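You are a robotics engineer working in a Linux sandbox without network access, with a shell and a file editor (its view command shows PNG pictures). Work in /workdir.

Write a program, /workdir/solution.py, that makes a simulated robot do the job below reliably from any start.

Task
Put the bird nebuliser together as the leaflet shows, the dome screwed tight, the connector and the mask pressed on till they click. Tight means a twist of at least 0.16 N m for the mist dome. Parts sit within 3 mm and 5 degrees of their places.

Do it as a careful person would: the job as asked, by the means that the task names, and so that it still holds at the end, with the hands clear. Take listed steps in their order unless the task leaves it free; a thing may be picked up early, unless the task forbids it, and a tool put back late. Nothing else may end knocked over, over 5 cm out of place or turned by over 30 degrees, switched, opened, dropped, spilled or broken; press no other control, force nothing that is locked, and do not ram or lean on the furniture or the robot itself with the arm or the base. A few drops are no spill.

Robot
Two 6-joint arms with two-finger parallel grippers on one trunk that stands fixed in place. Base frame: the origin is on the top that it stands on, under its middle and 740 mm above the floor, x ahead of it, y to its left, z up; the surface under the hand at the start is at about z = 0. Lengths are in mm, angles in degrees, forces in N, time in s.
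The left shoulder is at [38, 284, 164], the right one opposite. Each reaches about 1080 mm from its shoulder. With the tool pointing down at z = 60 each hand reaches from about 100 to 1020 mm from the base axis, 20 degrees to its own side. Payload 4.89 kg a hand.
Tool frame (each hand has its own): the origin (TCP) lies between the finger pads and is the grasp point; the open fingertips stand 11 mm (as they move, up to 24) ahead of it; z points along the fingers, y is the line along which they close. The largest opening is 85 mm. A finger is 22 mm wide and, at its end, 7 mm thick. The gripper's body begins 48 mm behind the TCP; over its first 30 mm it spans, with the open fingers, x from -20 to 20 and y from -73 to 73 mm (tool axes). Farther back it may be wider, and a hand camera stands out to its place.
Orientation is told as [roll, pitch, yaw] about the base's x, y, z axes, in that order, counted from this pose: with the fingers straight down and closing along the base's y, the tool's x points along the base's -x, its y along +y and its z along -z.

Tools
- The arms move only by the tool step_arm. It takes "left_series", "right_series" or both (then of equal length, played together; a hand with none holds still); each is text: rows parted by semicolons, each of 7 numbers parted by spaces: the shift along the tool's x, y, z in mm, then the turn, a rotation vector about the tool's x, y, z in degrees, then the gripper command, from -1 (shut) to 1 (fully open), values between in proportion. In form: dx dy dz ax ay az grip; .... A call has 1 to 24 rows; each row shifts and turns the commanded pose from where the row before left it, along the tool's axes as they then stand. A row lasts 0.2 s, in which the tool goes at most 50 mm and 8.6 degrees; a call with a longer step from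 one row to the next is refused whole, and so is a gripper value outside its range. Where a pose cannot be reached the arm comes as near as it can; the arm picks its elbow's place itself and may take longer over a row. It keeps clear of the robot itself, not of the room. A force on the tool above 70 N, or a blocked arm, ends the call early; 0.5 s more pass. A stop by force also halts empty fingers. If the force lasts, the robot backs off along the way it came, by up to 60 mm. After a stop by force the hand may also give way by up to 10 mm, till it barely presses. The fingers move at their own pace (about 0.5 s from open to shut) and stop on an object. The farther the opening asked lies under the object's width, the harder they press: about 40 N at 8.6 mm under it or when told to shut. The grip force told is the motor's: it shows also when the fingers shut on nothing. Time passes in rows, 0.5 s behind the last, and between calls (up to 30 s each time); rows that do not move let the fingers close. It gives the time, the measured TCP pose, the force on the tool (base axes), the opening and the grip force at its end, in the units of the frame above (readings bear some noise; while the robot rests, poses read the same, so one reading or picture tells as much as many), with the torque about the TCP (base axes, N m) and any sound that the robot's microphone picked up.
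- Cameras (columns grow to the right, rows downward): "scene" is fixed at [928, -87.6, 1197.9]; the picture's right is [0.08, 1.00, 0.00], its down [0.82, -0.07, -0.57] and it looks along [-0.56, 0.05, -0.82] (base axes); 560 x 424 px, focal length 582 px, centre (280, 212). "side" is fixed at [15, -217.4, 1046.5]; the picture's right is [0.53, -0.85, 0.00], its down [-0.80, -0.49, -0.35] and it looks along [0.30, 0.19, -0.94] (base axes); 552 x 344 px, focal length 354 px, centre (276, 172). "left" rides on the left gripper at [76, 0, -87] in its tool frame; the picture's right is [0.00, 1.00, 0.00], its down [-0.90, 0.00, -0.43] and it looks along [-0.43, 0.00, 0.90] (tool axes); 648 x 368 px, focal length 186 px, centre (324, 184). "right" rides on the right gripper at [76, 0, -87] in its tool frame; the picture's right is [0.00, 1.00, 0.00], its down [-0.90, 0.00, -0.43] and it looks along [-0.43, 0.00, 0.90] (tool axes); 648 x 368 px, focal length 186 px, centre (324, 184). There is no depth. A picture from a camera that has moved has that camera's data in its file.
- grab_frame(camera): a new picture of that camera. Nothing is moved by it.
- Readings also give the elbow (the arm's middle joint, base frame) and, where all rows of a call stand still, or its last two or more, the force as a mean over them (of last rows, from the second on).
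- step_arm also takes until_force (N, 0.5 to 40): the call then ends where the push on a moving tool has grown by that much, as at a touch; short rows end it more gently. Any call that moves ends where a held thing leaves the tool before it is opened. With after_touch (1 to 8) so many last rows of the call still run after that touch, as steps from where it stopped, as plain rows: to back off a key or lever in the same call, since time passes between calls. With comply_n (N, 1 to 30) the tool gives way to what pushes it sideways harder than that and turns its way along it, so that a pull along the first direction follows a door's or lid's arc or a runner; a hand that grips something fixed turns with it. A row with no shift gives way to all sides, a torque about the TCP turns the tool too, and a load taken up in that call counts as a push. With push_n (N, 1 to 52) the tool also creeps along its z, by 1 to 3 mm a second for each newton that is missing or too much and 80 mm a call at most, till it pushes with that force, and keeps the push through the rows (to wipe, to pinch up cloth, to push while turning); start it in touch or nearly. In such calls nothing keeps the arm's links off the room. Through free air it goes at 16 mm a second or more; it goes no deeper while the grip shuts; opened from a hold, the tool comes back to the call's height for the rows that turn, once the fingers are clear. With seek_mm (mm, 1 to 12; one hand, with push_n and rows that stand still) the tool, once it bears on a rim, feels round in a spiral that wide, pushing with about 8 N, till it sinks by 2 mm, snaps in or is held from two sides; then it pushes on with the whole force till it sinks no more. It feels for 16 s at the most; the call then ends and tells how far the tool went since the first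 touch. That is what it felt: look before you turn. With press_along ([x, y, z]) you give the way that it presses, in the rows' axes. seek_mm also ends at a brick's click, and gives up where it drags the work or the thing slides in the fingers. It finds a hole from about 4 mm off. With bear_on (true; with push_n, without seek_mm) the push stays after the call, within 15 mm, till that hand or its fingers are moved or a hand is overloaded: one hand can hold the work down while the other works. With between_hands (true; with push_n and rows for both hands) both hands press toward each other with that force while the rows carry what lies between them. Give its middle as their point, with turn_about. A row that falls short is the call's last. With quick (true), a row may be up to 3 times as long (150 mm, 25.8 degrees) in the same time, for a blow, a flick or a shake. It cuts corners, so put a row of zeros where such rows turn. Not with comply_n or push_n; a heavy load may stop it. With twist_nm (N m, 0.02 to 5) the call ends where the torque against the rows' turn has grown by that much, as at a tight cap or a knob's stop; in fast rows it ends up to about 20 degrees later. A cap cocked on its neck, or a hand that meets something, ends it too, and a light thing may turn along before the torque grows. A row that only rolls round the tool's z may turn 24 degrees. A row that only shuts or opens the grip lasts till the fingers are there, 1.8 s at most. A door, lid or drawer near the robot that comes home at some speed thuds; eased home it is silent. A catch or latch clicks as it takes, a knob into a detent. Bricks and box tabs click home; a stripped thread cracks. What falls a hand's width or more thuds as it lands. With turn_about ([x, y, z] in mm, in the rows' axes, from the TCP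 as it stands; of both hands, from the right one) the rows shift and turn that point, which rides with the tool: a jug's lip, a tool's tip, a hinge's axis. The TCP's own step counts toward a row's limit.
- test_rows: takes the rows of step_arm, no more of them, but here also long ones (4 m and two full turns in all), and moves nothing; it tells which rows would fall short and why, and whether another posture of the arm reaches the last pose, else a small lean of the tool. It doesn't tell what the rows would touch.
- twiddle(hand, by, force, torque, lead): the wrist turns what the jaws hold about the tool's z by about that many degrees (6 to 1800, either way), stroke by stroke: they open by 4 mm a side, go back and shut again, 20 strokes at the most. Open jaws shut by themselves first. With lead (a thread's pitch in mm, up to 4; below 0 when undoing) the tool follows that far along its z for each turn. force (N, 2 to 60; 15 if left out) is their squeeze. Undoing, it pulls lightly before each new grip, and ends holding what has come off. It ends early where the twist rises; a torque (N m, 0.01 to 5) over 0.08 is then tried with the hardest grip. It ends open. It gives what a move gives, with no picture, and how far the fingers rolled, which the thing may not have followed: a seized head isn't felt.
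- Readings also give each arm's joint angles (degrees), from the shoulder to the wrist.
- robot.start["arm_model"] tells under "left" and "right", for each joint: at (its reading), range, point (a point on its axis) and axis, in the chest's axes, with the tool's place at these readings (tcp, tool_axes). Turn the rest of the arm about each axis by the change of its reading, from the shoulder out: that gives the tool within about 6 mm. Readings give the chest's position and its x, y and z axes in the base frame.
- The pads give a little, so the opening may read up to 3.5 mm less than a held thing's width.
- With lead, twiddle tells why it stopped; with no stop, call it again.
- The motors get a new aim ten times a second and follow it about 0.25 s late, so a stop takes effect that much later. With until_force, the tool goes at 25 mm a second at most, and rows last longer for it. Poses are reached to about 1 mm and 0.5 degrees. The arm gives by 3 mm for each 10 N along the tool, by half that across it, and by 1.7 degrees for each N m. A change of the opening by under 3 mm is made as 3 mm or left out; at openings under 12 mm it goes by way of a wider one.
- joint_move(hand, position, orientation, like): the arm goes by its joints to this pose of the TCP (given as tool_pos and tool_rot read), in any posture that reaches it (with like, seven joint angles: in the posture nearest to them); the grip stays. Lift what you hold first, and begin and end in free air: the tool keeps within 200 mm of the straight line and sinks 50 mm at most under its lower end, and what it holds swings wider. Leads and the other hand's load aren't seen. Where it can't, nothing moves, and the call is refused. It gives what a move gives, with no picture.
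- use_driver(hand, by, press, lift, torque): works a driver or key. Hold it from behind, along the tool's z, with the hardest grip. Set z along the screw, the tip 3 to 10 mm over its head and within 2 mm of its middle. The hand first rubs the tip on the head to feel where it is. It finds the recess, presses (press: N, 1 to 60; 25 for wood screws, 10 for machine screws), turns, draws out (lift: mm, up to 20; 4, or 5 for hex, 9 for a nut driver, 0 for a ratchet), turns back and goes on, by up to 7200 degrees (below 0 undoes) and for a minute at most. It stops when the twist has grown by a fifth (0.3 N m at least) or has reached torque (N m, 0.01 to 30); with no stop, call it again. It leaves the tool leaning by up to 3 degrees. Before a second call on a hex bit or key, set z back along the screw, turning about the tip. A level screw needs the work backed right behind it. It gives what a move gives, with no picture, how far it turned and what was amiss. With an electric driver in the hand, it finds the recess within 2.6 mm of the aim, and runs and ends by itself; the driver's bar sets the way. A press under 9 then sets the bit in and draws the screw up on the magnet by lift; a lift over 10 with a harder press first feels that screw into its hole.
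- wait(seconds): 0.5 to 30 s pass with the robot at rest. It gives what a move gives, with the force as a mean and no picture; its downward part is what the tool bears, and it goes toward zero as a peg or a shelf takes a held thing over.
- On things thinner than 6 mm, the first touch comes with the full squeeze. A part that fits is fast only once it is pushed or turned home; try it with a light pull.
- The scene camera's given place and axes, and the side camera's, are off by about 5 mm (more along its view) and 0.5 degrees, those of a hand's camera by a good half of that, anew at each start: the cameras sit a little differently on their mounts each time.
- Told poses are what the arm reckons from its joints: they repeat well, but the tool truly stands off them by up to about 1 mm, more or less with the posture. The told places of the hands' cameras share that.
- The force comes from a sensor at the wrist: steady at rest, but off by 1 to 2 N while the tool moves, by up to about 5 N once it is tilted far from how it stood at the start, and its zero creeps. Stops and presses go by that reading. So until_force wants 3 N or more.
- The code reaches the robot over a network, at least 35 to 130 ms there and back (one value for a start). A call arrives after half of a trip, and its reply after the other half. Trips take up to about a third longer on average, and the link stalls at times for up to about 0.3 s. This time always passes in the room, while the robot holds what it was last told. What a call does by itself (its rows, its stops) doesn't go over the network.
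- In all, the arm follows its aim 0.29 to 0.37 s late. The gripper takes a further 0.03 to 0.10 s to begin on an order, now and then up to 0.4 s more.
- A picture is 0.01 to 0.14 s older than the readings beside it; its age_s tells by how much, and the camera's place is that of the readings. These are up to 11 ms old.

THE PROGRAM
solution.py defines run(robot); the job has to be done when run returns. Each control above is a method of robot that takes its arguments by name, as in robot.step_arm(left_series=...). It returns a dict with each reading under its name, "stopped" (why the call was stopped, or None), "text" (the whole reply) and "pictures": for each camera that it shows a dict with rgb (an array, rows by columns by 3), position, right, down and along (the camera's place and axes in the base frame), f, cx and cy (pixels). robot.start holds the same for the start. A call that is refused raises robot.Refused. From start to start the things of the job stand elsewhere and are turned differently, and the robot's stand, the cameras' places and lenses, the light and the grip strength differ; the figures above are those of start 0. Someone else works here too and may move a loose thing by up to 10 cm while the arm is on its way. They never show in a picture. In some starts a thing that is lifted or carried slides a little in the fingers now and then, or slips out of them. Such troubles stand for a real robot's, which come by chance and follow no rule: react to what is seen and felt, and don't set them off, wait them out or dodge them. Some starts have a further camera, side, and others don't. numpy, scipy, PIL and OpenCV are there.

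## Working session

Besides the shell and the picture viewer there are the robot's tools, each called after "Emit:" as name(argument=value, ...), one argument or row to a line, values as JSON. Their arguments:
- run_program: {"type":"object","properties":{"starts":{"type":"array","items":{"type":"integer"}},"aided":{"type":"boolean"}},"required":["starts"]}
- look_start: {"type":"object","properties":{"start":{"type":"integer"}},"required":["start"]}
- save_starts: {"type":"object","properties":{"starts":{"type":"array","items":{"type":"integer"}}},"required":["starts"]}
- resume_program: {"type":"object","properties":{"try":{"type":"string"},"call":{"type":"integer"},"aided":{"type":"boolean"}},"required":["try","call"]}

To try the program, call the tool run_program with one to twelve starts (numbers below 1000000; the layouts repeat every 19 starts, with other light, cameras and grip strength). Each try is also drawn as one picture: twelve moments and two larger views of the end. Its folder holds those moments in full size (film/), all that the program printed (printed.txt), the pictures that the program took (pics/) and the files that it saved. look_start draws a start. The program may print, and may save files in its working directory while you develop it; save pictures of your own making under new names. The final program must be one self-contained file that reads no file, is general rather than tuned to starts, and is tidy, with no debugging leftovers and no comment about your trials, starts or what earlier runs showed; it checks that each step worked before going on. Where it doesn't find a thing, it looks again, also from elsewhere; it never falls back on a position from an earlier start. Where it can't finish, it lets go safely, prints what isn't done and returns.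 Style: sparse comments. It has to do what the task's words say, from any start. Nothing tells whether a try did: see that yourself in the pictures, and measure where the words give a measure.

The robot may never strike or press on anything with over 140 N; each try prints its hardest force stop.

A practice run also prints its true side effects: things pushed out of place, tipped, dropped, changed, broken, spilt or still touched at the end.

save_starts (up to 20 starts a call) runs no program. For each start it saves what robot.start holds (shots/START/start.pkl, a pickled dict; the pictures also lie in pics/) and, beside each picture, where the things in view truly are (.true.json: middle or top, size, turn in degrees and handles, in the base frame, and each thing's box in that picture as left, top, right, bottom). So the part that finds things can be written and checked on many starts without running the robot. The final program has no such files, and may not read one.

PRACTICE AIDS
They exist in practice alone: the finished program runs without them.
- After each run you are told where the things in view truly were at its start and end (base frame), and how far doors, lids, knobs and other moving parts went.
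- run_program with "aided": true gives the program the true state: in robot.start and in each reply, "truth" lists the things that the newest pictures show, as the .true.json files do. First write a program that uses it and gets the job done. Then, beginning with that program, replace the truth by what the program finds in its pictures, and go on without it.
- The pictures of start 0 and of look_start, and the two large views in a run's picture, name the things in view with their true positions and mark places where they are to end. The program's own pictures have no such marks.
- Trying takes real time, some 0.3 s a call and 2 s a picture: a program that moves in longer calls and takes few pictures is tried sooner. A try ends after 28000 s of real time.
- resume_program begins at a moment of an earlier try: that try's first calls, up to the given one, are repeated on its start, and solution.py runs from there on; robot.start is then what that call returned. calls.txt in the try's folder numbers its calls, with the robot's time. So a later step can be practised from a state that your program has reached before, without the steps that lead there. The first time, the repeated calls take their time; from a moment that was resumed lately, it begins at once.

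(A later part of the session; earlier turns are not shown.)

View /workdir/tmp/a.png

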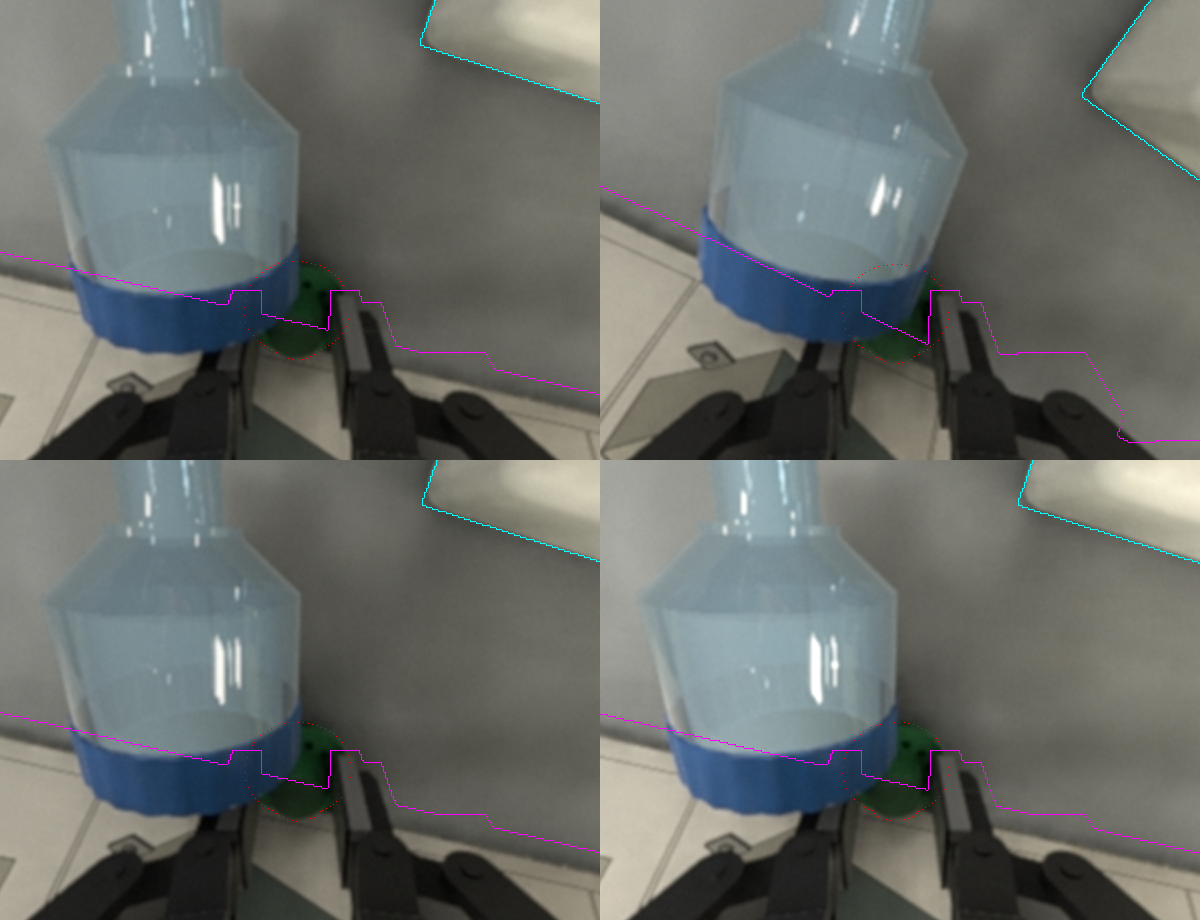

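```bash
cd /workdir && ls -la . dev tmp | head -150 && wc -l dev/p*.py
```

```text
.:
total 120
drwxr-xr-x   8 agent agent  4096 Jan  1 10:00 .
drwxr-xr-x  22 root  root   4096 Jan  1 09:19 ..
drwxr-xr-x   3 agent agent  4096 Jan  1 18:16 dev
drwxr-xr-x   2 agent agent  4096 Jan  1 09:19 pics
drwxr-xr-x 164 agent agent  4096 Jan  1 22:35 runs
drwxr-xr-x  21 agent agent  4096 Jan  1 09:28 shots
-rw-r--r--   1 agent agent 87120 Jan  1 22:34 solution.py
drwxr-xr-x   3 agent agent  4096 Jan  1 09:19 start0
drwxr-xr-x   7 agent agent  4096 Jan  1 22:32 tmp

dev:
total 192
drwxr-xr-x 3 agent agent  4096 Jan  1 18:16 .
drwxr-xr-x 8 agent agent  4096 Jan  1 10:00 ..
drwxr-xr-x 2 agent agent  4096 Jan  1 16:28 __pycache__
-rw-r--r-- 1 agent agent  3109 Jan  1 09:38 ba0.py
-rw-r--r-- 1 agent agent  2325 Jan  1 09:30 basic.py
-rwxr-xr-x 1 agent agent   223 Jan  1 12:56 brief.sh
-rw-r--r-- 1 agent agent   546 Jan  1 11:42 build.py
-rw-r--r-- 1 agent agent   192 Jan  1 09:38 cal0_left.npy
-rw-r--r-- 1 agent agent   192 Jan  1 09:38 cal0_right.npy
-rw-r--r-- 1 agent agent   150 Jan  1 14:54 ed.py
-rw-r--r-- 1 agent agent  4028 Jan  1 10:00 exp.py
-rw-r--r-- 1 agent agent   980 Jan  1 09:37 geo.py
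-rw-r--r-- 1 agent agent  3807 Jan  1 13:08 geo2.py
-rwxr-xr-x 1 agent agent    99 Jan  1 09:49 last.sh
-rw-r--r-- 1 agent agent 11085 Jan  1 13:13 layouts.pkl
-rw-r--r-- 1 agent agent  4240 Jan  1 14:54 load.py
-rw-r--r-- 1 agent agent  3687 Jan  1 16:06 mc.py
-rw-r--r-- 1 agent agent  1040 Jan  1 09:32 mont.py
-rw-r--r-- 1 agent agent  6072 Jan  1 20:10 p1_base.py
-rw-r--r-- 1 agent agent 23693 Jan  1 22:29 p2_see.py
-rw-r--r-- 1 agent agent  7907 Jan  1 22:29 p3_arm.py
-rw-r--r-- 1 agent agent  8329 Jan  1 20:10 p4_rig.py
-rw-r--r-- 1 agent agent 14117 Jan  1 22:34 p5_plan.py
-rw-r--r-- 1 agent agent  7957 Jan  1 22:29 p6_eyes.py
-rw-r--r-- 1 agent agent 17648 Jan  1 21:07 p7_job.py
-rw-r--r-- 1 agent agent  1549 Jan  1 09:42 side_ortho.py
-rw-r--r-- 1 agent agent  6372 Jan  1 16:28 spy.py

tmp:
total 37548
drwxr-xr-x 7 agent agent     4096 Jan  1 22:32 .
drwxr-xr-x 8 agent agent     4096 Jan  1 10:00 ..
-rw-r--r-- 1 agent agent  7339648 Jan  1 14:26 T.pkl
-rw-r--r-- 1 agent agent   819541 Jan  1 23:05 a.png
-rw-r--r-- 1 agent agent  2226549 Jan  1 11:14 b.png
-rw-r--r-- 1 agent agent     6793 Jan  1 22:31 base_new.txt
-rw-r--r-- 1 agent agent     6793 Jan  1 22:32 base_old.txt
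-rw-r--r-- 1 agent agent  1692058 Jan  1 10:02 c.png
-rw-r--r-- 1 agent agent      302 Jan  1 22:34 chk.py
-rw-r--r-- 1 agent agent     1743 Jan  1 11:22 col.py
-rw-r--r-- 1 agent agent    30125 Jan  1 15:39 cups.pkl
drwxr-xr-x 3 agent agent     4096 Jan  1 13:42 dev_023
drwxr-xr-x 2 agent agent     4096 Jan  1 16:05 dev_026
drwxr-xr-x 3 agent agent     4096 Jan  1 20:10 dev_031
drwxr-xr-x 3 agent agent     4096 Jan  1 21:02 dev_032
-rw-r--r-- 1 agent agent      293 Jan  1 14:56 drop.py
-rw-r--r-- 1 agent agent    70773 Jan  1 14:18 final_024.py
-rw-r--r-- 1 agent agent    82103 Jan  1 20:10 final_032.py
-rw-r--r-- 1 agent agent     1049 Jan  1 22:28 flip.py
-rw-r--r-- 1 agent agent     1438 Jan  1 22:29 flip0.txt
-rw-r--r-- 1 agent agent     1438 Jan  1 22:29 flip1.txt
-rw-r--r-- 1 agent agent    30702 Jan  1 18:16 inhand.pkl
-rw-r--r-- 1 agent agent      871 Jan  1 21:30 loop.py
-rw-r--r-- 1 agent agent     1078 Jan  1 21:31 loop2.py
-rw-r--r-- 1 agent agent    12117 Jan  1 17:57 masks.pkl
-rw-r--r-- 1 agent agent     6793 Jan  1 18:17 mc_base.txt
-rw-r--r-- 1 agent agent     9066 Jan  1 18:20 mc_drop.txt
-rw-r--r-- 1 agent agent    14809 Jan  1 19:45 mc_move.txt
-rw-r--r-- 1 agent agent     8763 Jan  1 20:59 mcdrop1.txt
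-rw-r--r-- 1 agent agent     9073 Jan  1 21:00 mcdrop2.txt
-rw-r--r-- 1 agent agent     9003 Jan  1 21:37 mcdrop3.txt
-rw-r--r-- 1 agent agent     8848 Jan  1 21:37 mcdrop4.txt
-rw-r--r-- 1 agent agent     7199 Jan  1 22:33 mcmove1.txt
-rw-r--r-- 1 agent agent     7398 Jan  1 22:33 mcmove2.txt
-rw-r--r-- 1 agent agent     2592 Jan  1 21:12 mcp1.txt
-rw-r--r-- 1 agent agent     1987 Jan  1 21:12 mcp2.txt
-rw-r--r-- 1 agent agent     1810 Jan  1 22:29 mcpush.py
-rw-r--r-- 1 agent agent     1478 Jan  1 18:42 mischief.py
-rw-r--r-- 1 agent agent     8832 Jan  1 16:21 o1
-rw-r--r-- 1 agent agent     9078 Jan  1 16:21 o2
drwxr-xr-x 2 agent agent     4096 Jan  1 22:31 old
-rw-r--r-- 1 agent agent      956 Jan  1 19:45 paths.py
-rw-r--r-- 1 agent agent      683 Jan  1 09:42 pole.py
-rw-r--r-- 1 agent agent     1372 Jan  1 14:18 probe.py
-rw-r--r-- 1 agent agent 14137166 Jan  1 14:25 probe_all.pkl
-rw-r--r-- 1 agent agent      166 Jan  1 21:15 resume.py
-rw-r--r-- 1 agent agent  4103974 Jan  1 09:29 scenes0.png
-rw-r--r-- 1 agent agent  2338406 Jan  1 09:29 scenes1.png
-rw-r--r-- 1 agent agent     1717 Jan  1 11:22 sheet.py
-rw-r--r-- 1 agent agent  5254172 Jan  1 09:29 sides.png
-rw-r--r-- 1 agent agent     1991 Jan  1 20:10 t.py
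-rw-r--r-- 1 agent agent      831 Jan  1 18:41 t1.py
-rw-r--r-- 1 agent agent     1349 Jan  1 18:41 t2.py
-rw-r--r-- 1 agent agent     1219 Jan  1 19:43 t3.py
-rw-r--r-- 1 agent agent     3043 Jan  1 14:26 t4.py
-rw-r--r-- 1 agent agent      598 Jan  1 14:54 t5.py
-rw-r--r-- 1 agent agent      961 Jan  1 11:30 tab.py
-rw-r--r-- 1 agent agent      516 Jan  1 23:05 v.py
-rw-r--r-- 1 agent agent     1252 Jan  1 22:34 wedge.py
-rw-r--r-- 1 agent agent     1147 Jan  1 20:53 why111.py
-rw-r--r-- 1 agent agent      912 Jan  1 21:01 zone.py
  176 dev/p1_base.py
  450 dev/p2_see.py
  169 dev/p3_arm.py
  169 dev/p4_rig.py
  251 dev/p5_plan.py
  143 dev/p6_eyes.py
  384 dev/p7_job.py
 1742 total
```

```bash
cd /workdir && cat dev/p1_base.py dev/p3_arm.py
```

```text
"""Assembles the bird nebuliser: cup, baffle, dome (screwed), connector and mask (clicked on)."""
import collections
import contextlib
import functools
import itertools
import math
from dataclasses import dataclass, field, replace

import cv2
import numpy as np
from scipy import ndimage
from scipy.optimize import least_squares
from scipy.spatial.transform import Rotation

X, Y, Z = np.eye(3)
DOWN = np.diag([-1.0, 1.0, -1.0])
HANDS = ("left", "right")
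SIDE = {"left": 1, "right": -1}
OTHER = {"left": "right", "right": "left"}


class Trouble(Exception):
    """A step did not work; the caller may look again and retry."""


def unit(v):
    v = np.asarray(v, float)
    return v / np.maximum(np.linalg.norm(v, axis=-1, keepdims=True), 1e-9)


def spin(axis, degrees):
    return Rotation.from_rotvec(unit(axis) * math.radians(degrees)).as_matrix()


def angle(a, b):
    return math.degrees(math.acos(np.clip(unit(a) @ unit(b), -1, 1)))


def swing(a, b):
    """The least rotation that takes direction a to direction b."""
    axis = np.cross(a, b)
    if np.linalg.norm(axis) < 1e-9:
        axis = across(a)[0]
    return spin(axis, angle(a, b))


def across(axis):
    u = unit(np.cross(axis, Y if abs(axis[1]) < 0.9 else X))
    return u, np.cross(axis, u)


def heading(degrees):
    return np.array([math.cos(math.radians(degrees)), math.sin(math.radians(degrees)), 0.0])


@dataclass
class Pose:
    p: np.ndarray
    R: np.ndarray

    def __matmul__(self, other):
        if isinstance(other, Pose):
            return Pose(self.p + self.R @ other.p, self.R @ other.R)
        return np.asarray(other) @ self.R.T + self.p

    def inv(self):
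        return Pose(-self.R.T @ self.p, self.R.T)

    def shifted(self, by):
        return Pose(self.p + by, self.R)

    def turned(self, R, about):
        return Pose(about + R @ (self.p - about), R @ self.R)

    def angle_to(self, other):
        return math.degrees(math.acos(np.clip(((self.R * other.R).sum() - 1) / 2, -1, 1)))

    def toward(self, other, share):
        turn = Rotation.from_matrix(self.R.T @ other.R).as_rotvec()
        return Pose(self.p + share * (other.p - self.p),
                    self.R @ Rotation.from_rotvec(share * turn).as_matrix())

    @property
    def axis(self):
        return self.R[:, 2]


def upright(p, axis=Z):
    return Pose(np.array(p, float), swing(Z, axis))


def pointing_down(p, yaw=0.0, pitch=0.0):
    return Pose(np.array(p, float), spin(Z, yaw) @ spin(Y, pitch) @ DOWN)


# ---------------------------------------------------------------- the kit, in mm

RING = np.array([heading(a) for a in range(0, 360, 10)])


@dataclass(frozen=True)
class Part:
    name: str
    bands: tuple    # convex stretches from the bottom up, each as (radius, height) circles
    tint: str       # the colour that it is found by
    tones: tuple    # how strongly each band shows that colour
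    grips: tuple    # width, lowest and highest level of stretches for the pads; the first one seats it
    seat: float     # level of its bottom when assembled,
    start: float    # when it is set in but not yet fastened,
    mouth: float    # and where it first meets what takes it
    veil: float     # level below which its outline is lost among the others' there
    rests: tuple    # leans of its axis in which it can lie still
    window: tuple = None    # an opening in one end: its radius, outer and inner level, and tone

    @property
    def circles(self):
        return np.array([circle for band in self.bands for circle in band], float)

    @property
    def length(self):
        return self.circles[:, 1].max()

    @property
    def radius(self):
        return self.circles[:, 0].max()

    @property
    def squat(self):
        return self.length < 1.8 * self.radius

    @property
    def focus(self):
        """The middle of what shows its colour."""
        return np.mean([h for band, tone in zip(self.bands, self.tones) if tone for _, h in band]) * Z

    def middle(self, pose):
        return pose @ (self.length / 2 * Z)

    def lowest(self, pose):
        r, h = self.circles.T
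        up = pose.axis[2]
        return pose.p[2] + (h * up - r * math.sqrt(max(1 - up * up, 0))).min()

    def resting(self, spot, axis, level=0.0):
        """Its pose with its middle over the spot and its lowest point at the level."""
        pose = upright(np.array([spot[0], spot[1], 0.0]) - self.length / 2 * axis, axis)
        return pose.shifted((level - self.lowest(pose)) * Z)

    def flipped(self, pose):
        return upright(pose @ (self.length * Z), -pose.axis)

    def points(self):
        return np.concatenate([r * RING[::4] + h * Z for r, h in self.circles])


CUP = Part("medicine cup", (((18, 0), (19, 1.3), (19, 32)),),
           "orange", (1,), ((38, 17, 32), (38, 0, 32)), 50, 50, 65.3, 64, (0, 90, 180))
BAFFLE = Part("mist baffle", (((14, 0), (15.3, 2), (15.3, 6.3)), ((19, 6.3), (19, 10.6)), ((9, 10.6), (9, 24.3))),
              "green", (1, 1, 1), ((17.5, 12.5, 24.5), (38, -2, 18)), 75, 75, 82, 81, (0, 126, 180))
DOME = Part("mist dome", (((29.2, 0), (29.4, 15)), ((28.3, 15), (28.5, 44), (14.4, 56.5), (14.4, 58)),
                          ((10.9, 58), (10.9, 72.3), (10, 73.6))),
            "sky", (1, 0.5, 0.5), ((57, 12, 44), (22, 60, 73)), 54, 62.6, 69, 61, (0, 90, 122), (27, 0, 0, 0.5))
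CONNECTOR = Part("ribbed connector", (((14.9, 0), (14.8, 40.5), (11, 43)), ((11, 43), (11, 54.5), (10, 56))),
                 "blue", (1, 1), ((30, 10, 41), (22, 44, 56)), 112, 120, 128, 127, (0, 90, 180))
MASK = Part("beak mask", (((15, 0), (15, 20)), ((15, 20), (28, 50), (28, 53.6)), ((28.9, 53.6), (28.9, 59))),
            "black", (0, 0, 1), ((57.5, 42, 59), (30, 0, 18)), 151.7, 152.8, 166, 166, (0, 74.5, 180),
            (10.9, 59, 53.8, 0))
UPTURNED_MASK = replace(MASK, tint="haze", tones=(1, 1, 1), rests=(180,), window=None)
PARTS = (CUP, BAFFLE, DOME, CONNECTOR, MASK)

DECK = 50.0
NECK_RADIUS = 25.0
CASE = ((-59, -53, 0), (59, 104, DECK))
SHEET_UP = np.array([0.5, 0.0, 0.866])
TABLE = ((-150, -620), (690, 620))


# ---------------------------------------------------------------- arms and clearance

class Arm:
    """Kinematics of one six-joint arm, elbow up; the left one mirrors the right."""
    UPPER, FORE, OFFSET, WRIST, TOOL = 425.0, 392.0, 134.0, 100.0, 242.0

    def __init__(self, start, hand):
        model = start["arm_model"][hand]
        self.flip = np.array([1.0, -1.0 if hand == "left" else 1.0, 1.0])
        self.base = (np.array(start["chest position"]) + model["point"][0]) * self.flip
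        limits = np.delete(np.array(model["range"]), 2, axis=0)
        self.low, self.high = limits[:, 0] + 3, limits[:, 1] - 3
        self.low[4], self.high[4] = 12, 168

    def joints(self, pose, limited=True):
        x, z = pose.R[:, 0] * self.flip, pose.axis * self.flip
        c = pose.p * self.flip - self.TOOL * z - self.base
        radius = math.hypot(c[0], c[1])
        q1 = math.atan2(c[1], c[0]) - math.asin(self.OFFSET / max(radius, self.OFFSET))
        out = heading(math.degrees(q1))
        side = np.cross(Z, out)
        q5 = math.acos(np.clip(z @ side, -1, 1))
        pitch = math.atan2(-z @ out, -z[2])
        r, h = c @ out - self.WRIST * math.cos(pitch), c[2] + self.WRIST * math.sin(pitch)
        bend = (r * r + h * h - self.UPPER ** 2 - self.FORE ** 2) / (2 * self.UPPER * self.FORE)
        q3 = math.acos(np.clip(bend, -1, 1))
        q2 = math.atan2(r, h) - math.atan2(self.FORE * math.sin(q3), self.UPPER + self.FORE * bend)
        d = math.cos(pitch) * out - math.sin(pitch) * Z
        q6 = math.atan2(x @ np.cross(d, z), -x @ d)
        q = np.degrees([q1, q2, q3, q2 + q3 - pitch, q5, q6])
        reaches = radius > self.OFFSET + 20 and abs(bend) < 0.97 and (q > self.low).all() and (q < self.high).all()
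        return q if reaches or not limited else None

    def tool(self, q):
        p, R, _ = self.chain(q)
        return Pose(p[0], R[0])

    def chain(self, qs):
        """Tool places, tool axes and the links as (end, end, radius) for rows of joint angles."""
        q1, q2, q3, q4, q5, q6 = np.radians(np.atleast_2d(qs)).T[:, :, None]
        out = np.cos(q1) * X + np.sin(q1) * Y
        side = np.cross(Z, out)
        elbow = self.base + self.UPPER * (np.sin(q2) * out + np.cos(q2) * Z)
        fore = np.sin(q2 + q3) * out + np.cos(q2 + q3) * Z
        wrist = elbow + self.FORE * fore
        pitch = q2 + q3 - q4
        d = np.cos(pitch) * out - np.sin(pitch) * Z
        z = np.cos(q5) * side - np.sin(q5) * (np.sin(pitch) * out + np.cos(pitch) * Z)
        x = np.sin(q6) * np.cross(d, z) - np.cos(q6) * d
        knee = wrist + self.OFFSET * side
        centre = knee + self.WRIST * d
        base = self.base + 0 * out
        links = [(base * [1, 1, 0], base, 72), (base, base + 150 * side, 62),
                 (base + 138 * side, elbow + 138 * side, 52), (elbow + 150 * side, elbow, 60),
                 (elbow + 7 * side, wrist + 7 * side, 43), (wrist - 10 * side, knee, 43),
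                 (knee - 20 * d, centre, 42), (centre - 28 * z, centre + 100 * z, 41),
                 (wrist, wrist + 55 * fore, 45)]
        x, z = x * self.flip, z * self.flip
        return ((centre * self.flip + self.TOOL * z), np.stack([x, np.cross(z, x), z], axis=-1),
                [(a * self.flip, b * self.flip, r) for a, b, r in links])


CAMERA = np.array([76.0, 0.0, -87.0])


def tip_reach(opening):
    """How far the fingertips stand ahead of the TCP."""
    return float(np.interp(opening, [0, 20, 40, 60, 75, 85], [24.4, 24.2, 22.6, 19.2, 15.0, 11.0]))


def hand_boxes(opening):
    tip, pad = tip_reach(opening), opening / 2
    boxes = [((-20, -32, -104), (20, 32, -48)), ((-54, -20, -120), (-28, 20, -83)),
             ((64, -22, -117), (100, 22, -83)), ((36, -10, -126), (66, 10, -104))]
    for s in (-1, 1):
        boxes += [((-11, s * pad, tip - 12), (11, s * (pad + 8), tip)),
                  ((-11, s * pad, tip - 38), (11, s * (pad + 14), tip - 8)),
                  ((-18, s * (pad + 2), tip - 56), (18, s * (pad + 32), tip - 39)),
                  ((-18, s * 30, -94), (18, s * max(66, pad + 28), tip - 62))]
    return [(np.array(a, float), np.array(b, float)) for a, b in boxes]


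@functools.lru_cache(maxsize=64)
def hand_points(opening):
    """Points over the gripper and its camera, in the tool's frame."""
    points = []
    for a, b in hand_boxes(opening):
        counts = np.ceil(abs(b - a) / 16).astype(int) + 1
        grid = np.array(list(np.ndindex(*counts)))
        rim = ((grid == 0) | (grid == counts - 1)).sum(1) >= 2
        points.append(a + (b - a) * grid[rim] / (counts - 1))
    points.append([38 * heading(a) - h * Z for a in range(0, 360, 30) for h in (104, 125)])
    return np.concatenate(points)


def rod(a, b, radius):
    a, b = np.array(a, float), np.array(b, float)

    def distance(points):
        v, d = points - a, b - a
        t = np.clip((v * d).sum(-1) / (d * d).sum(-1), 0, 1)
        return np.linalg.norm(v - t[..., None] * d, axis=-1) - radius
    return distance


def outside(excess):
    return np.linalg.norm(np.maximum(excess, 0), axis=-1) + np.minimum(excess.max(-1), 0)


def block(pose, low, high):
    back, low, high = pose.inv(), np.array(low), np.array(high)
    return lambda points: outside(abs(back @ points - (low + high) / 2) - (high - low) / 2)


def drum(pose, radius, low, high):
    def distance(points):
        v = points - pose.p
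        h = v @ pose.axis
        r = np.sqrt(np.maximum((v * v).sum(-1) - h * h, 0))
        return outside(np.stack([r - radius, abs(h - (low + high) / 2) - (high - low) / 2], -1))
    return distance


def stand(pose):
    """The leaflet on its stand; the pose is the middle of the sheet's lower edge."""
    box, lean = block(pose, (0, -212, 0), (195, 212, 268)), pose.R @ unit(np.cross(SHEET_UP, Y))
    return lambda points: np.maximum(box(points), (points - pose.p) @ lean)


def in_sight(eyes, target, solids):
    """For each place of a camera, the share of a small ring round the target that nothing hides."""
    rays = np.linspace(np.reshape(eyes, (-1, 1, 3)), target + 16 * RING[::6], 30)[:-2]
    return (np.min([solid(rays).min(0) for solid in solids], axis=0) > 0).mean(-1)


SHYNESS = (30, 24, 28, 0, 0)    # how far the robot keeps from its own first links
ORIGIN = upright([0, 0, 0])
MAST = [drum(ORIGIN, 50, 0, 85), block(ORIGIN, (-112, -31, 80), (77, 31, 104)),
        rod((0, 0, 100), (-225, 0, 1100), 20)]


def clearance(arm, qs, tool_points, solids, floor=0.0):
    """The least gap between the arm, at each of these joint angles, and anything else; exact up to 30 mm."""
    p, R, links = arm.chain(qs)
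    hand = tool_points @ R.transpose(0, 2, 1) + p[:, None]
    middle = (tool_points.min(0) + tool_points.max(0)) / 2
    middles, size = p + R @ middle, np.linalg.norm(tool_points - middle, axis=1).max()
    balls, radii, counts = [], [], [0]
    for a, b, r in links[5:] + links[2:5]:
        shares = np.linspace(0, 1, 2 + int(np.linalg.norm(b[0] - a[0]) / 35))[:, None]
        balls.append(a[:, None] + shares * (b - a)[:, None])
        radii += [r] * len(shares)
        counts.append(len(radii))
    balls, radii, wrist = np.concatenate(balls, axis=1), np.array(radii), slice(counts[3])
    gap = np.minimum(hand[..., 2].min(1), (balls[..., 2] - radii).min(1)) - floor
    for solid in solids:
        gap = np.minimum(gap, (solid(balls) - radii).min(1))
        near = solid(middles) < size + 30
        if near.any():
            gap[near] = np.minimum(gap[near], solid(hand[near]).min(1))
    for i, (a, b, r) in enumerate(links[:5]):
        r += SHYNESS[i]
        if i < 4:
            gap = np.minimum(gap, (rod(a[:, None], b[:, None], r)(balls[:, wrist]) - radii[wrist]).min(1))
        near = rod(a, b, r)(middles) < size + 30
        if near.any():
            gap[near] = np.minimum(gap[near], rod(a[near, None], b[near, None], r)(hand[near]).min(1))
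    return gap
```

```bash
cd /workdir && cat dev/p2_see.py
```

```text
# ---------------------------------------------------------------- seeing

def ramp(values, zero, one):
    return np.clip((values - zero) / (one - zero), 0, 1)


def corners(low, high):
    return np.array(list(itertools.product(*zip(low, high))), float)


def over_table(points, margin=0):
    return ((points[..., :2] - margin > TABLE[0]) & (points[..., :2] + margin < TABLE[1])).all(-1)


def camera_pose(picture):
    u, _, vt = np.linalg.svd(np.array([picture["right"], picture["down"], picture["along"]], float).T)
    return Pose(np.array(picture["position"], float), u @ vt)


def nudge(x):
    """A small motion from a shift and a rotation vector in degrees."""
    return Pose(np.array(x[:3], float), Rotation.from_rotvec(x[3:6], degrees=True).as_matrix())


class View:
    """A hand camera's picture, balanced so that the table's grey is 1, and what hides the table in it."""
    CONTRAST = {"orange": (1, 0, -1), "green": (-0.5, 1, -0.5), "blue": (-1, 0, 1), "sky": (-2, 0, 2),
                "black": (-0.4, -0.4, -0.2)}

    def __init__(self, picture, mount, hand, body, scenery, grey):
        self.told = camera_pose(picture)
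        self.camera = self.told @ mount
        self.f, self.centre = picture["f"], np.array([picture["cx"], picture["cy"]]) - 0.5
        self.shape = picture["rgb"].shape[:2]
        self.fingers = self.cover(hand)
        spots = self.ground(np.moveaxis(np.indices(self.shape)[::-1], 0, -1), 25)
        self.hidden = self.fingers | self.cover(body) | ~over_table(spots, -40)
        self.case = self.cover(scenery)
        self.collar = np.zeros(self.shape, bool)
        rgb = picture["rgb"].astype(np.float32) + 3
        bare = ~self.hidden & ~self.case & (abs(spots[..., :2] - [320, 0]) < [370, 560]).all(-1)
        self.grey = np.median(rgb[bare], axis=0) if grey is None or bare.sum() > 8000 else grey
        self.rgb = rgb / self.grey
        self.stains, self.evidences = {}, {}

    def project(self, points):
        q = (points - self.camera.p) @ self.camera.R
        return q[..., :2] / np.maximum(q[..., 2:], 1e-3) * self.f + self.centre

    def faces(self, point):
        near = (point - self.camera.p) @ self.camera.axis < 65
        return not near and (abs(self.project(point) - self.centre) < self.centre + 10).all()

    def rays(self, uv):
        return np.concatenate([(uv - self.centre) / self.f, np.ones_like(uv[..., :1])], -1) @ self.camera.R.T

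    def ground(self, uv, level):
        """Where the rays of these pixels come down to the level."""
        rays = self.rays(uv)
        return self.camera.p + rays * (self.camera.p[2] - level) / np.maximum(-rays[..., 2:], 1e-3)

    def cover(self, bodies):
        """The pixels that convex bodies, each given by its points, take up."""
        image = np.zeros(self.shape, np.uint8)
        for points in bodies:
            depth = (points - self.camera.p) @ self.camera.axis - 8
            ahead, a, b = points[depth > 0], depth[depth > 0, None, None], depth[depth <= 0, None]
            cuts = ahead[:, None] + (points[depth <= 0] - ahead[:, None]) * a / (a - b)
            if len(ahead):
                uv = self.project(np.concatenate([ahead, cuts.reshape(-1, 3)]))
                cv2.fillConvexPoly(image, cv2.convexHull(np.round(uv).astype(np.int32)), 1)
        return cv2.dilate(image, np.ones((3, 3))) > 0

    @staticmethod
    def sample(image, uv, order=1, beyond=0.0):
        return ndimage.map_coordinates(image, [uv[..., 1], uv[..., 0]], order=order, cval=beyond)

    def stain(self, tint):
        """How much each pixel shows of a colour, from 0 to 1."""
        if not self.stains:
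            rgb = cv2.GaussianBlur(self.rgb, (0, 0), 0.6)
            (r, g, b), light = np.moveaxis(np.log(rgb), -1, 0), rgb.mean(-1)
            plain = ramp(np.ptp([r, g, b], axis=0), 0.45, 0.25)
            blue = ramp(b - g, 0.16, 0.3) * ramp(b - r, 0.3, 0.5)
            pale = ramp(b - r, 0.07, 0.15) * ramp(g - r, 0.5, 0.35) * ramp(light, 0.55, 0.7)
            self.stains = {"orange": ramp(r - b, 0.5, 0.95), "green": ramp(g - np.maximum(r, b), 0.12, 0.32),
                           "blue": blue, "sky": (np.maximum(pale, blue) + blue) / 2,
                           "black": ramp(light, 0.66, 0.5) * plain, "white": ramp(light, 1.12, 1.3) * plain,
                           "teal": ramp(np.minimum(g, b) - r, 0.03, 0.2) * (1 - blue),
                           "haze": self.haze(cv2.GaussianBlur(g - (r + b) / 2, (0, 0), 0.8), plain)}
        return self.stains[tint]

    def haze(self, greenness, plain):
        """Clear plastic is a shade greener than the bare table around it."""
        plain = cv2.erode(plain, np.ones((3, 3)))
        bare = ~self.hidden & ~self.case & (plain > 0.5)
        for _ in range(3):
            around = cv2.blur(greenness * bare, (181, 181)) / (cv2.blur(np.float32(bare), (181, 181)) + 1e-3)
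            bare &= abs(greenness - around) < 0.012
        return ramp(greenness - around, 0.006, 0.018) * plain * ~self.case

    def evidence(self, tint):
        """The stain where it can be a loose part's, and where its absence tells something."""
        if tint not in self.evidences:
            free = ~(self.hidden | self.collar & (tint == "blue"))
            stain = self.stain(tint) * free
            self.evidences[tint] = np.float32(stain), np.float32(free & (~self.case | (stain > 0.3)))
        return self.evidences[tint]

    def edges(self, tint, uv, normals, reach):
        """The nearest clear fall of a colour along each normal, and whether there is one."""
        steps = np.arange(-reach - 2.5, reach + 2.6, 0.25)
        image = self.rgb @ np.float32(self.CONTRAST[tint]) if tint in self.CONTRAST else 0.3 * self.stain(tint)
        spots, along = uv[:, None] + steps[:, None] * normals[:, None], normals[:, None, ::-1] * [1, -1]
        profiles = np.mean([self.sample(image, spots + aside * along) for aside in (-1.2, 0, 1.2)], axis=0)
        falls = -4 * ndimage.gaussian_filter1d(profiles, 2.6, axis=1, order=1, mode="nearest")
        before, here, after = falls[:, 9:-11], falls[:, 10:-10], falls[:, 11:-9]
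        peaks = here * (here >= before) * (here > after) * (1 - 0.5 * (steps[10:-10] / reach) ** 2)
        best = np.arange(len(uv)), peaks.argmax(1)
        bend = np.minimum(before[best] - 2 * here[best] + after[best], -1e-9)
        offsets = steps[10:-10][best[1]] + 0.25 * np.clip((before[best] - after[best]) / (2 * bend), -1, 1)
        return uv + offsets[:, None] * normals, peaks[best] > 0.035

    def open_at(self, uv, hidden):
        inside = (abs(uv - self.centre) < self.centre - 5).all(-1)
        return inside & (self.sample(hidden.view(np.uint8), uv, 0) == 0)


def best_place(views, marks, low, high, step):
    """The pose on the table, out of a box of (x, y, yaw), at which the marks show their colours best."""
    step, shares = np.array(step, float), sum(weight for _, _, weight in marks if weight > 0)
    for blur in (2.5, 1.3, 0.8):
        grid = np.stack(np.meshgrid(*map(np.arange, low, high + step / 2, step)), -1).reshape(-1, 3)
        cos, sin = np.cos(np.radians(grid[:, 2])), np.sin(np.radians(grid[:, 2]))
        score = np.zeros(len(grid))
        for view in views:
            images = {tint: cv2.GaussianBlur(view.stain(tint) * ~view.fingers, (0, 0), blur) for _, tint, _ in marks}
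            for (x, y, z), tint, weight in marks:
                points = np.stack([grid[:, 0] + cos * x - sin * y, grid[:, 1] + sin * x + cos * y, z + 0 * cos], 1)
                score += weight * view.sample(images[tint], view.project(points))
        best = grid[score.argmax()]
        low, high, step = best - 1.4 * step, best + 1.4 * step, 0.35 * step
    return Pose(best * [1, 1, 0], spin(Z, best[2])), score.max() / shares


def find_leaflet(views):
    drawings = {"orange": ((15, 261), (50, 205)), "green": ((-86, 260), (-51, 205)),
                "blue": ((116, 128), (-60, 90), (143, 97)), "black": ((-162, 75), (-162, 59), (-59, 119))}
    marks = [(side * Y + up * SHEET_UP, tint, 0.4 if tint == "black" else 1)
             for tint, spots in drawings.items() for side, up in spots]
    pose, score = best_place(views, marks, (250, -400, -45), (650, 400, 45), (10, 10, 5))
    return pose if score > 0.5 else None


def find_compressor(views):
    (x0, y0, _), (x1, y1, _) = CASE
    rim = [(x, y) for x in np.linspace(-1, 1, 4) for y in np.linspace(-1, 1, 5) if max(abs(x), abs(y)) == 1]
    marks = [((x * ((x1 - x0) / 2 + out), (y0 + y1) / 2 + y * ((y1 - y0) / 2 + out), DECK), "white", weight)
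             for out, weight in ((-8, 1), (10, -0.7)) for x, y in rim]
    marks += [(27 * way + DECK * Z, "teal", 1) for way in RING[::5]]
    marks += [((x, y, DECK), "white", 1 if y < 0 else -0.5) for x in (-32, 32) for y in (-28, -18, 70, 80)]
    pose, score = max((best_place(views, marks, (100, -400, yaw - 90), (600, 400, yaw + 75), (12, 12, 15))
                       for yaw in (0, 180)), key=lambda fit: fit[1])
    return pose if score > 0.4 else None


def deck_edges(sides):
    """Points on the outlines of the deck's ring and vents, each with the way out of the dark."""
    edges = [(28.9 * way, way) for way in RING]
    for x in 0.15 + 6.4 * (np.arange(12) - 5.5):
        edges += [(x * X + (73 + 15.8 * s) * Y, s * Y) for s in (-1, 1)]
        edges += [((x + 1.4 * s) * X + y * Y, s * X) for s in (-1, 1) for y in (63, 83) if sides]
    points, ways = map(np.array, zip(*edges))
    return points + DECK * Z, ways


def calibrate(views, mount, compressor):
    """Fits the camera's true mounting and the compressor's pose to views of the deck; also tells the misfit."""
    def poses(x):
        return mount @ nudge(x), compressor @ nudge([*x[6:9], 0, 0, x[9]])

    def misses(x):
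        camera, base = poses(x)
        rows = []
        for view, points, targets, normals in pairs:
            view.camera = view.told @ camera
            rows.append(((view.project(base @ points) - targets) * normals).sum(1) + x[10])
        return np.concatenate(rows + [0.3 * x / [3, 3, 4, 0.3, 0.3, 0.3, 20, 20, 0.4, 5, 0.5]])

    x = np.zeros(11)
    for reach in (10, 7, 4, 2, 2):
        (points, ways), (camera, base), pairs = deck_edges(reach < 3), poses(x), []
        for view in views:
            view.camera = view.told @ camera
            eye, inner = base.inv() @ view.camera.p, points - 2.5 * ways
            past_neck = inner + (eye - inner) * (CUP.mouth - DECK) / (eye[2] - DECK)
            uv = view.project(base @ points)
            along = unit(view.project(base @ (points + np.cross(ways, Z))) - uv)
            normals = along[:, ::-1] * [1, -1]
            normals *= np.sign(((view.project(base @ (points + ways)) - uv) * normals).sum(1))[:, None]
            targets, found = view.edges("black", uv, normals, reach)
            found &= view.open_at(uv, view.fingers) & (np.hypot(*past_neck.T[:2]) > NECK_RADIUS)
            pairs.append((view, points[found], targets[found], normals[found]))
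        fit = least_squares(misses, x, loss="cauchy", f_scale=0.12 * reach)
        x = fit.x
    return *poses(x), np.mean(abs(fit.fun[:-11]) < 0.5) if len(fit.fun) > 60 * len(views) else 0.0


def patches(part, pose, view):
    """The part's convex patches from far to near: outline in its own frame, the same in pixels, tone."""
    eye = pose.inv() @ view.camera.p
    bands = sorted(zip(part.bands, part.tones), key=lambda b: -max(b[0][0][1] - eye[2], eye[2] - b[0][-1][1]))
    layers = [(np.concatenate([r * RING + h * Z for r, h in band]), tone) for band, tone in bands]
    if part.window:
        radius, outer, inner, tone = part.window
        rims = np.concatenate([radius * RING + h * Z for h in (outer, inner)])
        through = eye + (rims - eye) * (outer + inner - rims[:, 2:] - eye[2]) / (rims[:, 2:] - eye[2] + 1e-9)
        rims = rims[np.hypot(through[:, 0], through[:, 1]) < radius + 0.01]
        if (eye[2] - outer) * (outer - part.length / 2) > 0 and len(rims) > 2:
            layers.append((rims, tone))
    found = []
    for points, tone in layers:
        uv = view.project(pose @ points)
        hull = cv2.convexHull(uv.astype(np.float32), returnPoints=False)[:, 0]
        found.append((points[hull], uv[hull], tone))
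    return found


FINE = 4


def paint(layers, margin):
    """The patches' tones, at FINE times the picture's resolution, and the pixel where the painting starts."""
    uv = np.clip(np.concatenate([uv for _, uv, _ in layers]), -200, 900)
    origin = np.floor(uv.min(0)).astype(int) - margin
    image = np.zeros((np.ceil(uv.max(0)).astype(int) + margin + 1 - origin)[::-1] * FINE, np.float32)
    for _, uv, tone in layers:
        cv2.fillConvexPoly(image, np.round((uv - origin + 0.5) * FINE - 0.5).clip(-9999, 9999).astype(np.int32), tone)
    return image, origin


def outline(part, pose, view):
    """Points, in the part's frame, where its tone steps in the picture, and the way down each step."""
    layers = patches(part, pose, view)
    points, normals = [], []
    for corners3, uv, _ in layers:
        for i in range(len(uv)):
            run = uv[i] - uv[i - 1]
            count = math.ceil(min(np.linalg.norm(run), 200) / 4)
            points += [corners3[i - 1] + (k + 0.5) / count * (corners3[i] - corners3[i - 1]) for k in range(count)]
            normals += [unit(run[::-1] * [1, -1])] * count
    points, normals = np.array(points), np.array(normals)
    image, origin = paint(layers, 3)
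    fine = (view.project(pose @ points) - origin + 0.5) * FINE - 0.5
    step = view.sample(image, fine - 2 * normals, 0) - view.sample(image, fine + 2 * normals, 0)
    return points[step != 0], (normals * np.sign(step)[:, None])[step != 0]


def refine(part, views, place, spreads, reaches=(5, 3, 2, 2), floor=-math.inf):
    """Fits the outline of the part at place(x) to the pictures; also tells the share of it that is found."""
    def gaps(x):
        # The last unknown is how much the blur eats into the outline.
        pose = place(x[:-1])
        return np.concatenate([((view.project(pose @ points) - targets) * normals).sum(1)
                               for view, points, targets, normals in pairs]) - 0.2 - x[-1]

    def misses(x):
        # Neighbouring points err alike, so a picture counts as some twenty measurements.
        gap, scale = gaps(x), 0.25 * reach
        weight = 2.5 * math.sqrt(20 * len(pairs) / max(count, 20 * len(pairs)))
        return np.concatenate([weight * scale * np.sign(gap) * np.sqrt(np.log1p((gap / scale) ** 2)),
                               x / [*spreads, 0.2]])

    x, share = np.zeros(len(spreads) + 1), 0.0
    for reach in reaches:
        pose, pairs, count = place(x[:-1]), [], 0
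        for view in views:
            if view.faces(part.middle(pose)):
                points, normals = outline(part, pose, view)
                uv = view.project(pose @ points)
                targets, found = view.edges(part.tint, uv, normals, reach)
                shown = view.open_at(uv, view.fingers) & ((pose @ points)[:, 2] > floor)
                found &= shown
                count += shown.sum()
                pairs.append((view, points[found], targets[found], normals[found]))
        if count < 15:
            return pose, 0.0
        x = least_squares(misses, x, ftol=1e-4).x
        share = (abs(gaps(x)) < 1).sum() / count
    return place(x[:-1]), share


def likeness(part, pose, view, slack=0.0):
    """How well the picture shows the part, the share of it in sight, and the shift in pixels that helps most."""
    if not view.faces(part.middle(pose)):
        return 0.0, 0.0, np.zeros(2)
    layers = patches(part, pose, view)
    size = np.ptp(np.concatenate([uv for _, uv, _ in layers]), axis=0).max()
    rim, play = math.ceil(0.14 * size), math.ceil(slack * size)
    image, origin = paint(layers, rim)
    model = cv2.resize(image, None, fx=1 / FINE, fy=1 / FINE, interpolation=cv2.INTER_AREA)
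    around = np.float32(cv2.distanceTransform(np.uint8(model == 0), cv2.DIST_L2, 3) <= rim)
    stain, known = (cv2.warpAffine(layer, np.float32(np.c_[np.eye(2), play - origin]),
                                   tuple(np.add(model.shape[::-1], 2 * play).tolist()), flags=cv2.INTER_NEAREST)
                    for layer in view.evidence(part.tint))
    both, drawn, seen = (cv2.matchTemplate(a, b, cv2.TM_CCORR)
                         for a, b in ((stain, model), (known, model ** 2), (stain ** 2, around)))
    whole = (model ** 2).sum() + 1
    scores = 2 * both / (drawn + seen + 0.3 * (whole - drawn) + 3)
    best = np.unravel_index(scores.argmax(), scores.shape)
    return float(scores[best]), float(drawn[best] / whole), np.array(best)[::-1] - play


def agreement(part, pose, views, slack=0.0):
    scores, shares = np.array([likeness(part, pose, view, slack)[:2] for view in views]).T
    return scores @ shares / max(shares.sum(), 0.5)


def blobs(part, view):
    """The middles of the stains that are of about the part's size."""
    _, _, stats, centres = cv2.connectedComponentsWithStats(np.uint8(view.evidence(part.tint)[0] > 0.35))
    areas = stats[1:, cv2.CC_STAT_AREA]
    depths = (view.ground(centres[1:], 25) - view.camera.p) @ view.camera.axis
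    shares = areas * (depths / view.f) ** 2 / (2 * part.radius * part.length)
    return centres[1:][(shares > 0.06) & (shares < 6) & (areas > 12)]


def sightings(part, view, compressor):
    """Resting poses of the part that the picture may show."""
    case = block(compressor, *CASE)
    for uv in blobs(part, view):
        on_deck = case(view.ground(uv, DECK + 15) * [1, 1, 0]) < 1
        for level, lean in itertools.product((0, DECK)[:1 + on_deck], part.rests):
            for yaw in range(0, 360 if lean % 180 else 1, 20):
                pose = part.resting(Z, spin(heading(yaw), lean) @ Z, level)
                height = (pose @ part.focus)[2]
                pose = pose.shifted(view.ground(uv, height) - pose @ part.focus)
                score, _, shift = likeness(part, pose, view, 0.3)
                pose = pose.shifted(view.ground(uv + shift, height) - pose @ part.focus)
                if score > 0.45 and (case(part.middle(pose) * [1, 1, 0]) < 3) == (level > 0):
                    yield pose


def meeting(views, pixels):
    """The point nearest to the rays of one pixel in each picture, and by how much they miss it."""
    crosses = [np.cross(unit(view.rays(uv)), np.eye(3)) for view, uv in zip(views, pixels)]
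    rows, aims = np.concatenate(crosses), np.concatenate([c @ view.camera.p for c, view in zip(crosses, views)])
    point = np.linalg.lstsq(rows, aims, rcond=None)[0]
    return point, np.linalg.norm(rows @ point - aims)


def perchings(part, views, compressor):
    """Poses that the part may have where it has lodged on something: on its seat, or where stains meet."""
    yield from (upright(compressor.p + level * Z) for level in {part.seat, part.start})
    axes = [spin(heading(yaw), lean) @ Z
            for lean in range(0, 181, 30) for yaw in range(0, 360 if lean % 180 else 1, 30)]
    points = []
    for pair in itertools.combinations(views, 2):
        for pixels in itertools.product(*(blobs(part, view) for view in pair)):
            point, miss = meeting(pair, pixels)
            if miss < 12 and 0 < point[2] < 240 and all(np.linalg.norm(point - other) > 20 for other in points):
                points.append(point)
                for axis in axes:
                    pose = upright(point - part.focus[2] * axis, axis)
                    scores, _, shifts = zip(*(likeness(part, pose, view, 0.2) for view in pair))
                    if min(scores) > 0.45:
                        better = meeting(pair, [view.project(point) + shift for view, shift in zip(pair, shifts)])[0]
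                        yield pose.shifted(better - point)


def guise(part, pose):
    """Upside down, the mask hides its black ring and shows only as a haze."""
    return UPTURNED_MASK if part is MASK and pose.axis[2] < -0.9 else part


def veil(part, pose, compressor):
    on_axis = np.linalg.norm((part.middle(pose) - compressor.p)[:2]) < NECK_RADIUS
    return part.veil if on_axis else -math.inf


def slid_on_table(part, pose):
    middle = part.middle(pose)
    return lambda x: pose.turned(spin(Z, x[2]), middle).shifted([x[0], x[1], 0])


def moved_freely(part, pose):
    middle = part.middle(pose)
    return lambda x: pose.turned(pose.R @ nudge([0, 0, 0, x[3], x[4], 0]).R @ pose.R.T, middle).shifted(x[:3])


def best_fit(part, poses, views, compressor, motion, spreads):
    """Fits the likeliest of the poses to the pictures' edges, and tells the best as (score, pose)."""
    tried, best = [], (0.0, None)
    for score, pose in sorted([(agreement(part, pose, views, 0.08), pose) for pose in poses], key=lambda g: -g[0]):
        alike = [angle(pose.axis, other.axis) for other in tried if abs(pose.axis[2] - other.axis[2]) < 0.1
                 and np.linalg.norm(part.middle(pose) - part.middle(other)) < 20]
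        if score > max(0.45, best[0] - 0.1) and len(tried) < 10 and len(alike) < 3 and min(alike, default=90) > 35:
            tried.append(pose)
            pose, share = refine(part, views, motion(part, pose), spreads, floor=veil(part, pose, compressor))
            score = agreement(part, pose, views) * (0.6 + 0.4 * share) + 0.01 * pose.axis[2]
            if score > best[0] and over_table(part.middle(pose)):
                best = score, pose
    return best


def identify(part, views, compressor, thorough=False):
    """The pose of the part that explains the pictures best, as (score, pose)."""
    def resting(looks):
        poses = [pose for view in views for pose in sightings(looks, view, compressor)]
        return best_fit(looks, poses, views, compressor, slid_on_table, (20, 20, 30))

    found = [resting(part)]
    if thorough and part is MASK and found[0][0] < 0.8:
        found.append(resting(UPTURNED_MASK))
    if thorough and max(score for score, _ in found) < 0.88:
        poses = perchings(part, views, compressor)
        score, pose = best_fit(part, poses, views, compressor, moved_freely, (8, 8, 8, 20, 20))
        found.append((score - 0.05, pose))
    return max(found, key=lambda option: option[0])


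def right_way_round(pose, view):
    """Positive where the cup's nearer end looks open or shut as the pose has it, negative where it does not."""
    toward = unit(view.camera.p - CUP.middle(pose)) @ pose.axis
    end = CUP.length * (toward > 0) * Z
    uv = view.project(pose @ np.array([end + r * RING for r in (4, 9, 13, 17, 18, 19)]))
    shown = view.open_at(uv, view.fingers).all(0)
    if shown.sum() < 12 or not view.faces(pose @ end) or np.linalg.norm(view.camera.p - pose.p) > 350:
        return 0.0
    light = np.log(view.sample(view.rgb[..., 0], uv[:, shown]))
    hollow = np.median(light[3:].max(0) - light[:3].mean(0))
    return float(np.clip((hollow - 0.2) / 0.12, -1, 1) * ramp(abs(toward), 0.3, 0.6) * np.sign(toward))


def wrong_way_round(part, pose, view):
    return part is CUP and right_way_round(pose, view) < -0.5


def in_hand(part, held, view):
    """The pose in the tool's frame of a part last known at this one, and the share of its outline found."""
    def fit(spreads, reaches):
        pose, share = refine(part, [view], lambda x: view.tool @ held.turned(spin(Y, x[3]), 12 * Z).shifted(x[:3]),
                             spreads, reaches)
        return view.tool.inv() @ pose, share

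    # A squat part's outline tells little about its lean.
    same = fit((0.7, 0.7, 0.7, 1), (3, 2, 2))
    slid = fit((6, 0.7, 6, 2.5 if part.squat else 10), (12, 8, 5, 3, 2, 2))
    return slid if slid[1] > same[1] + 0.09 else same
```

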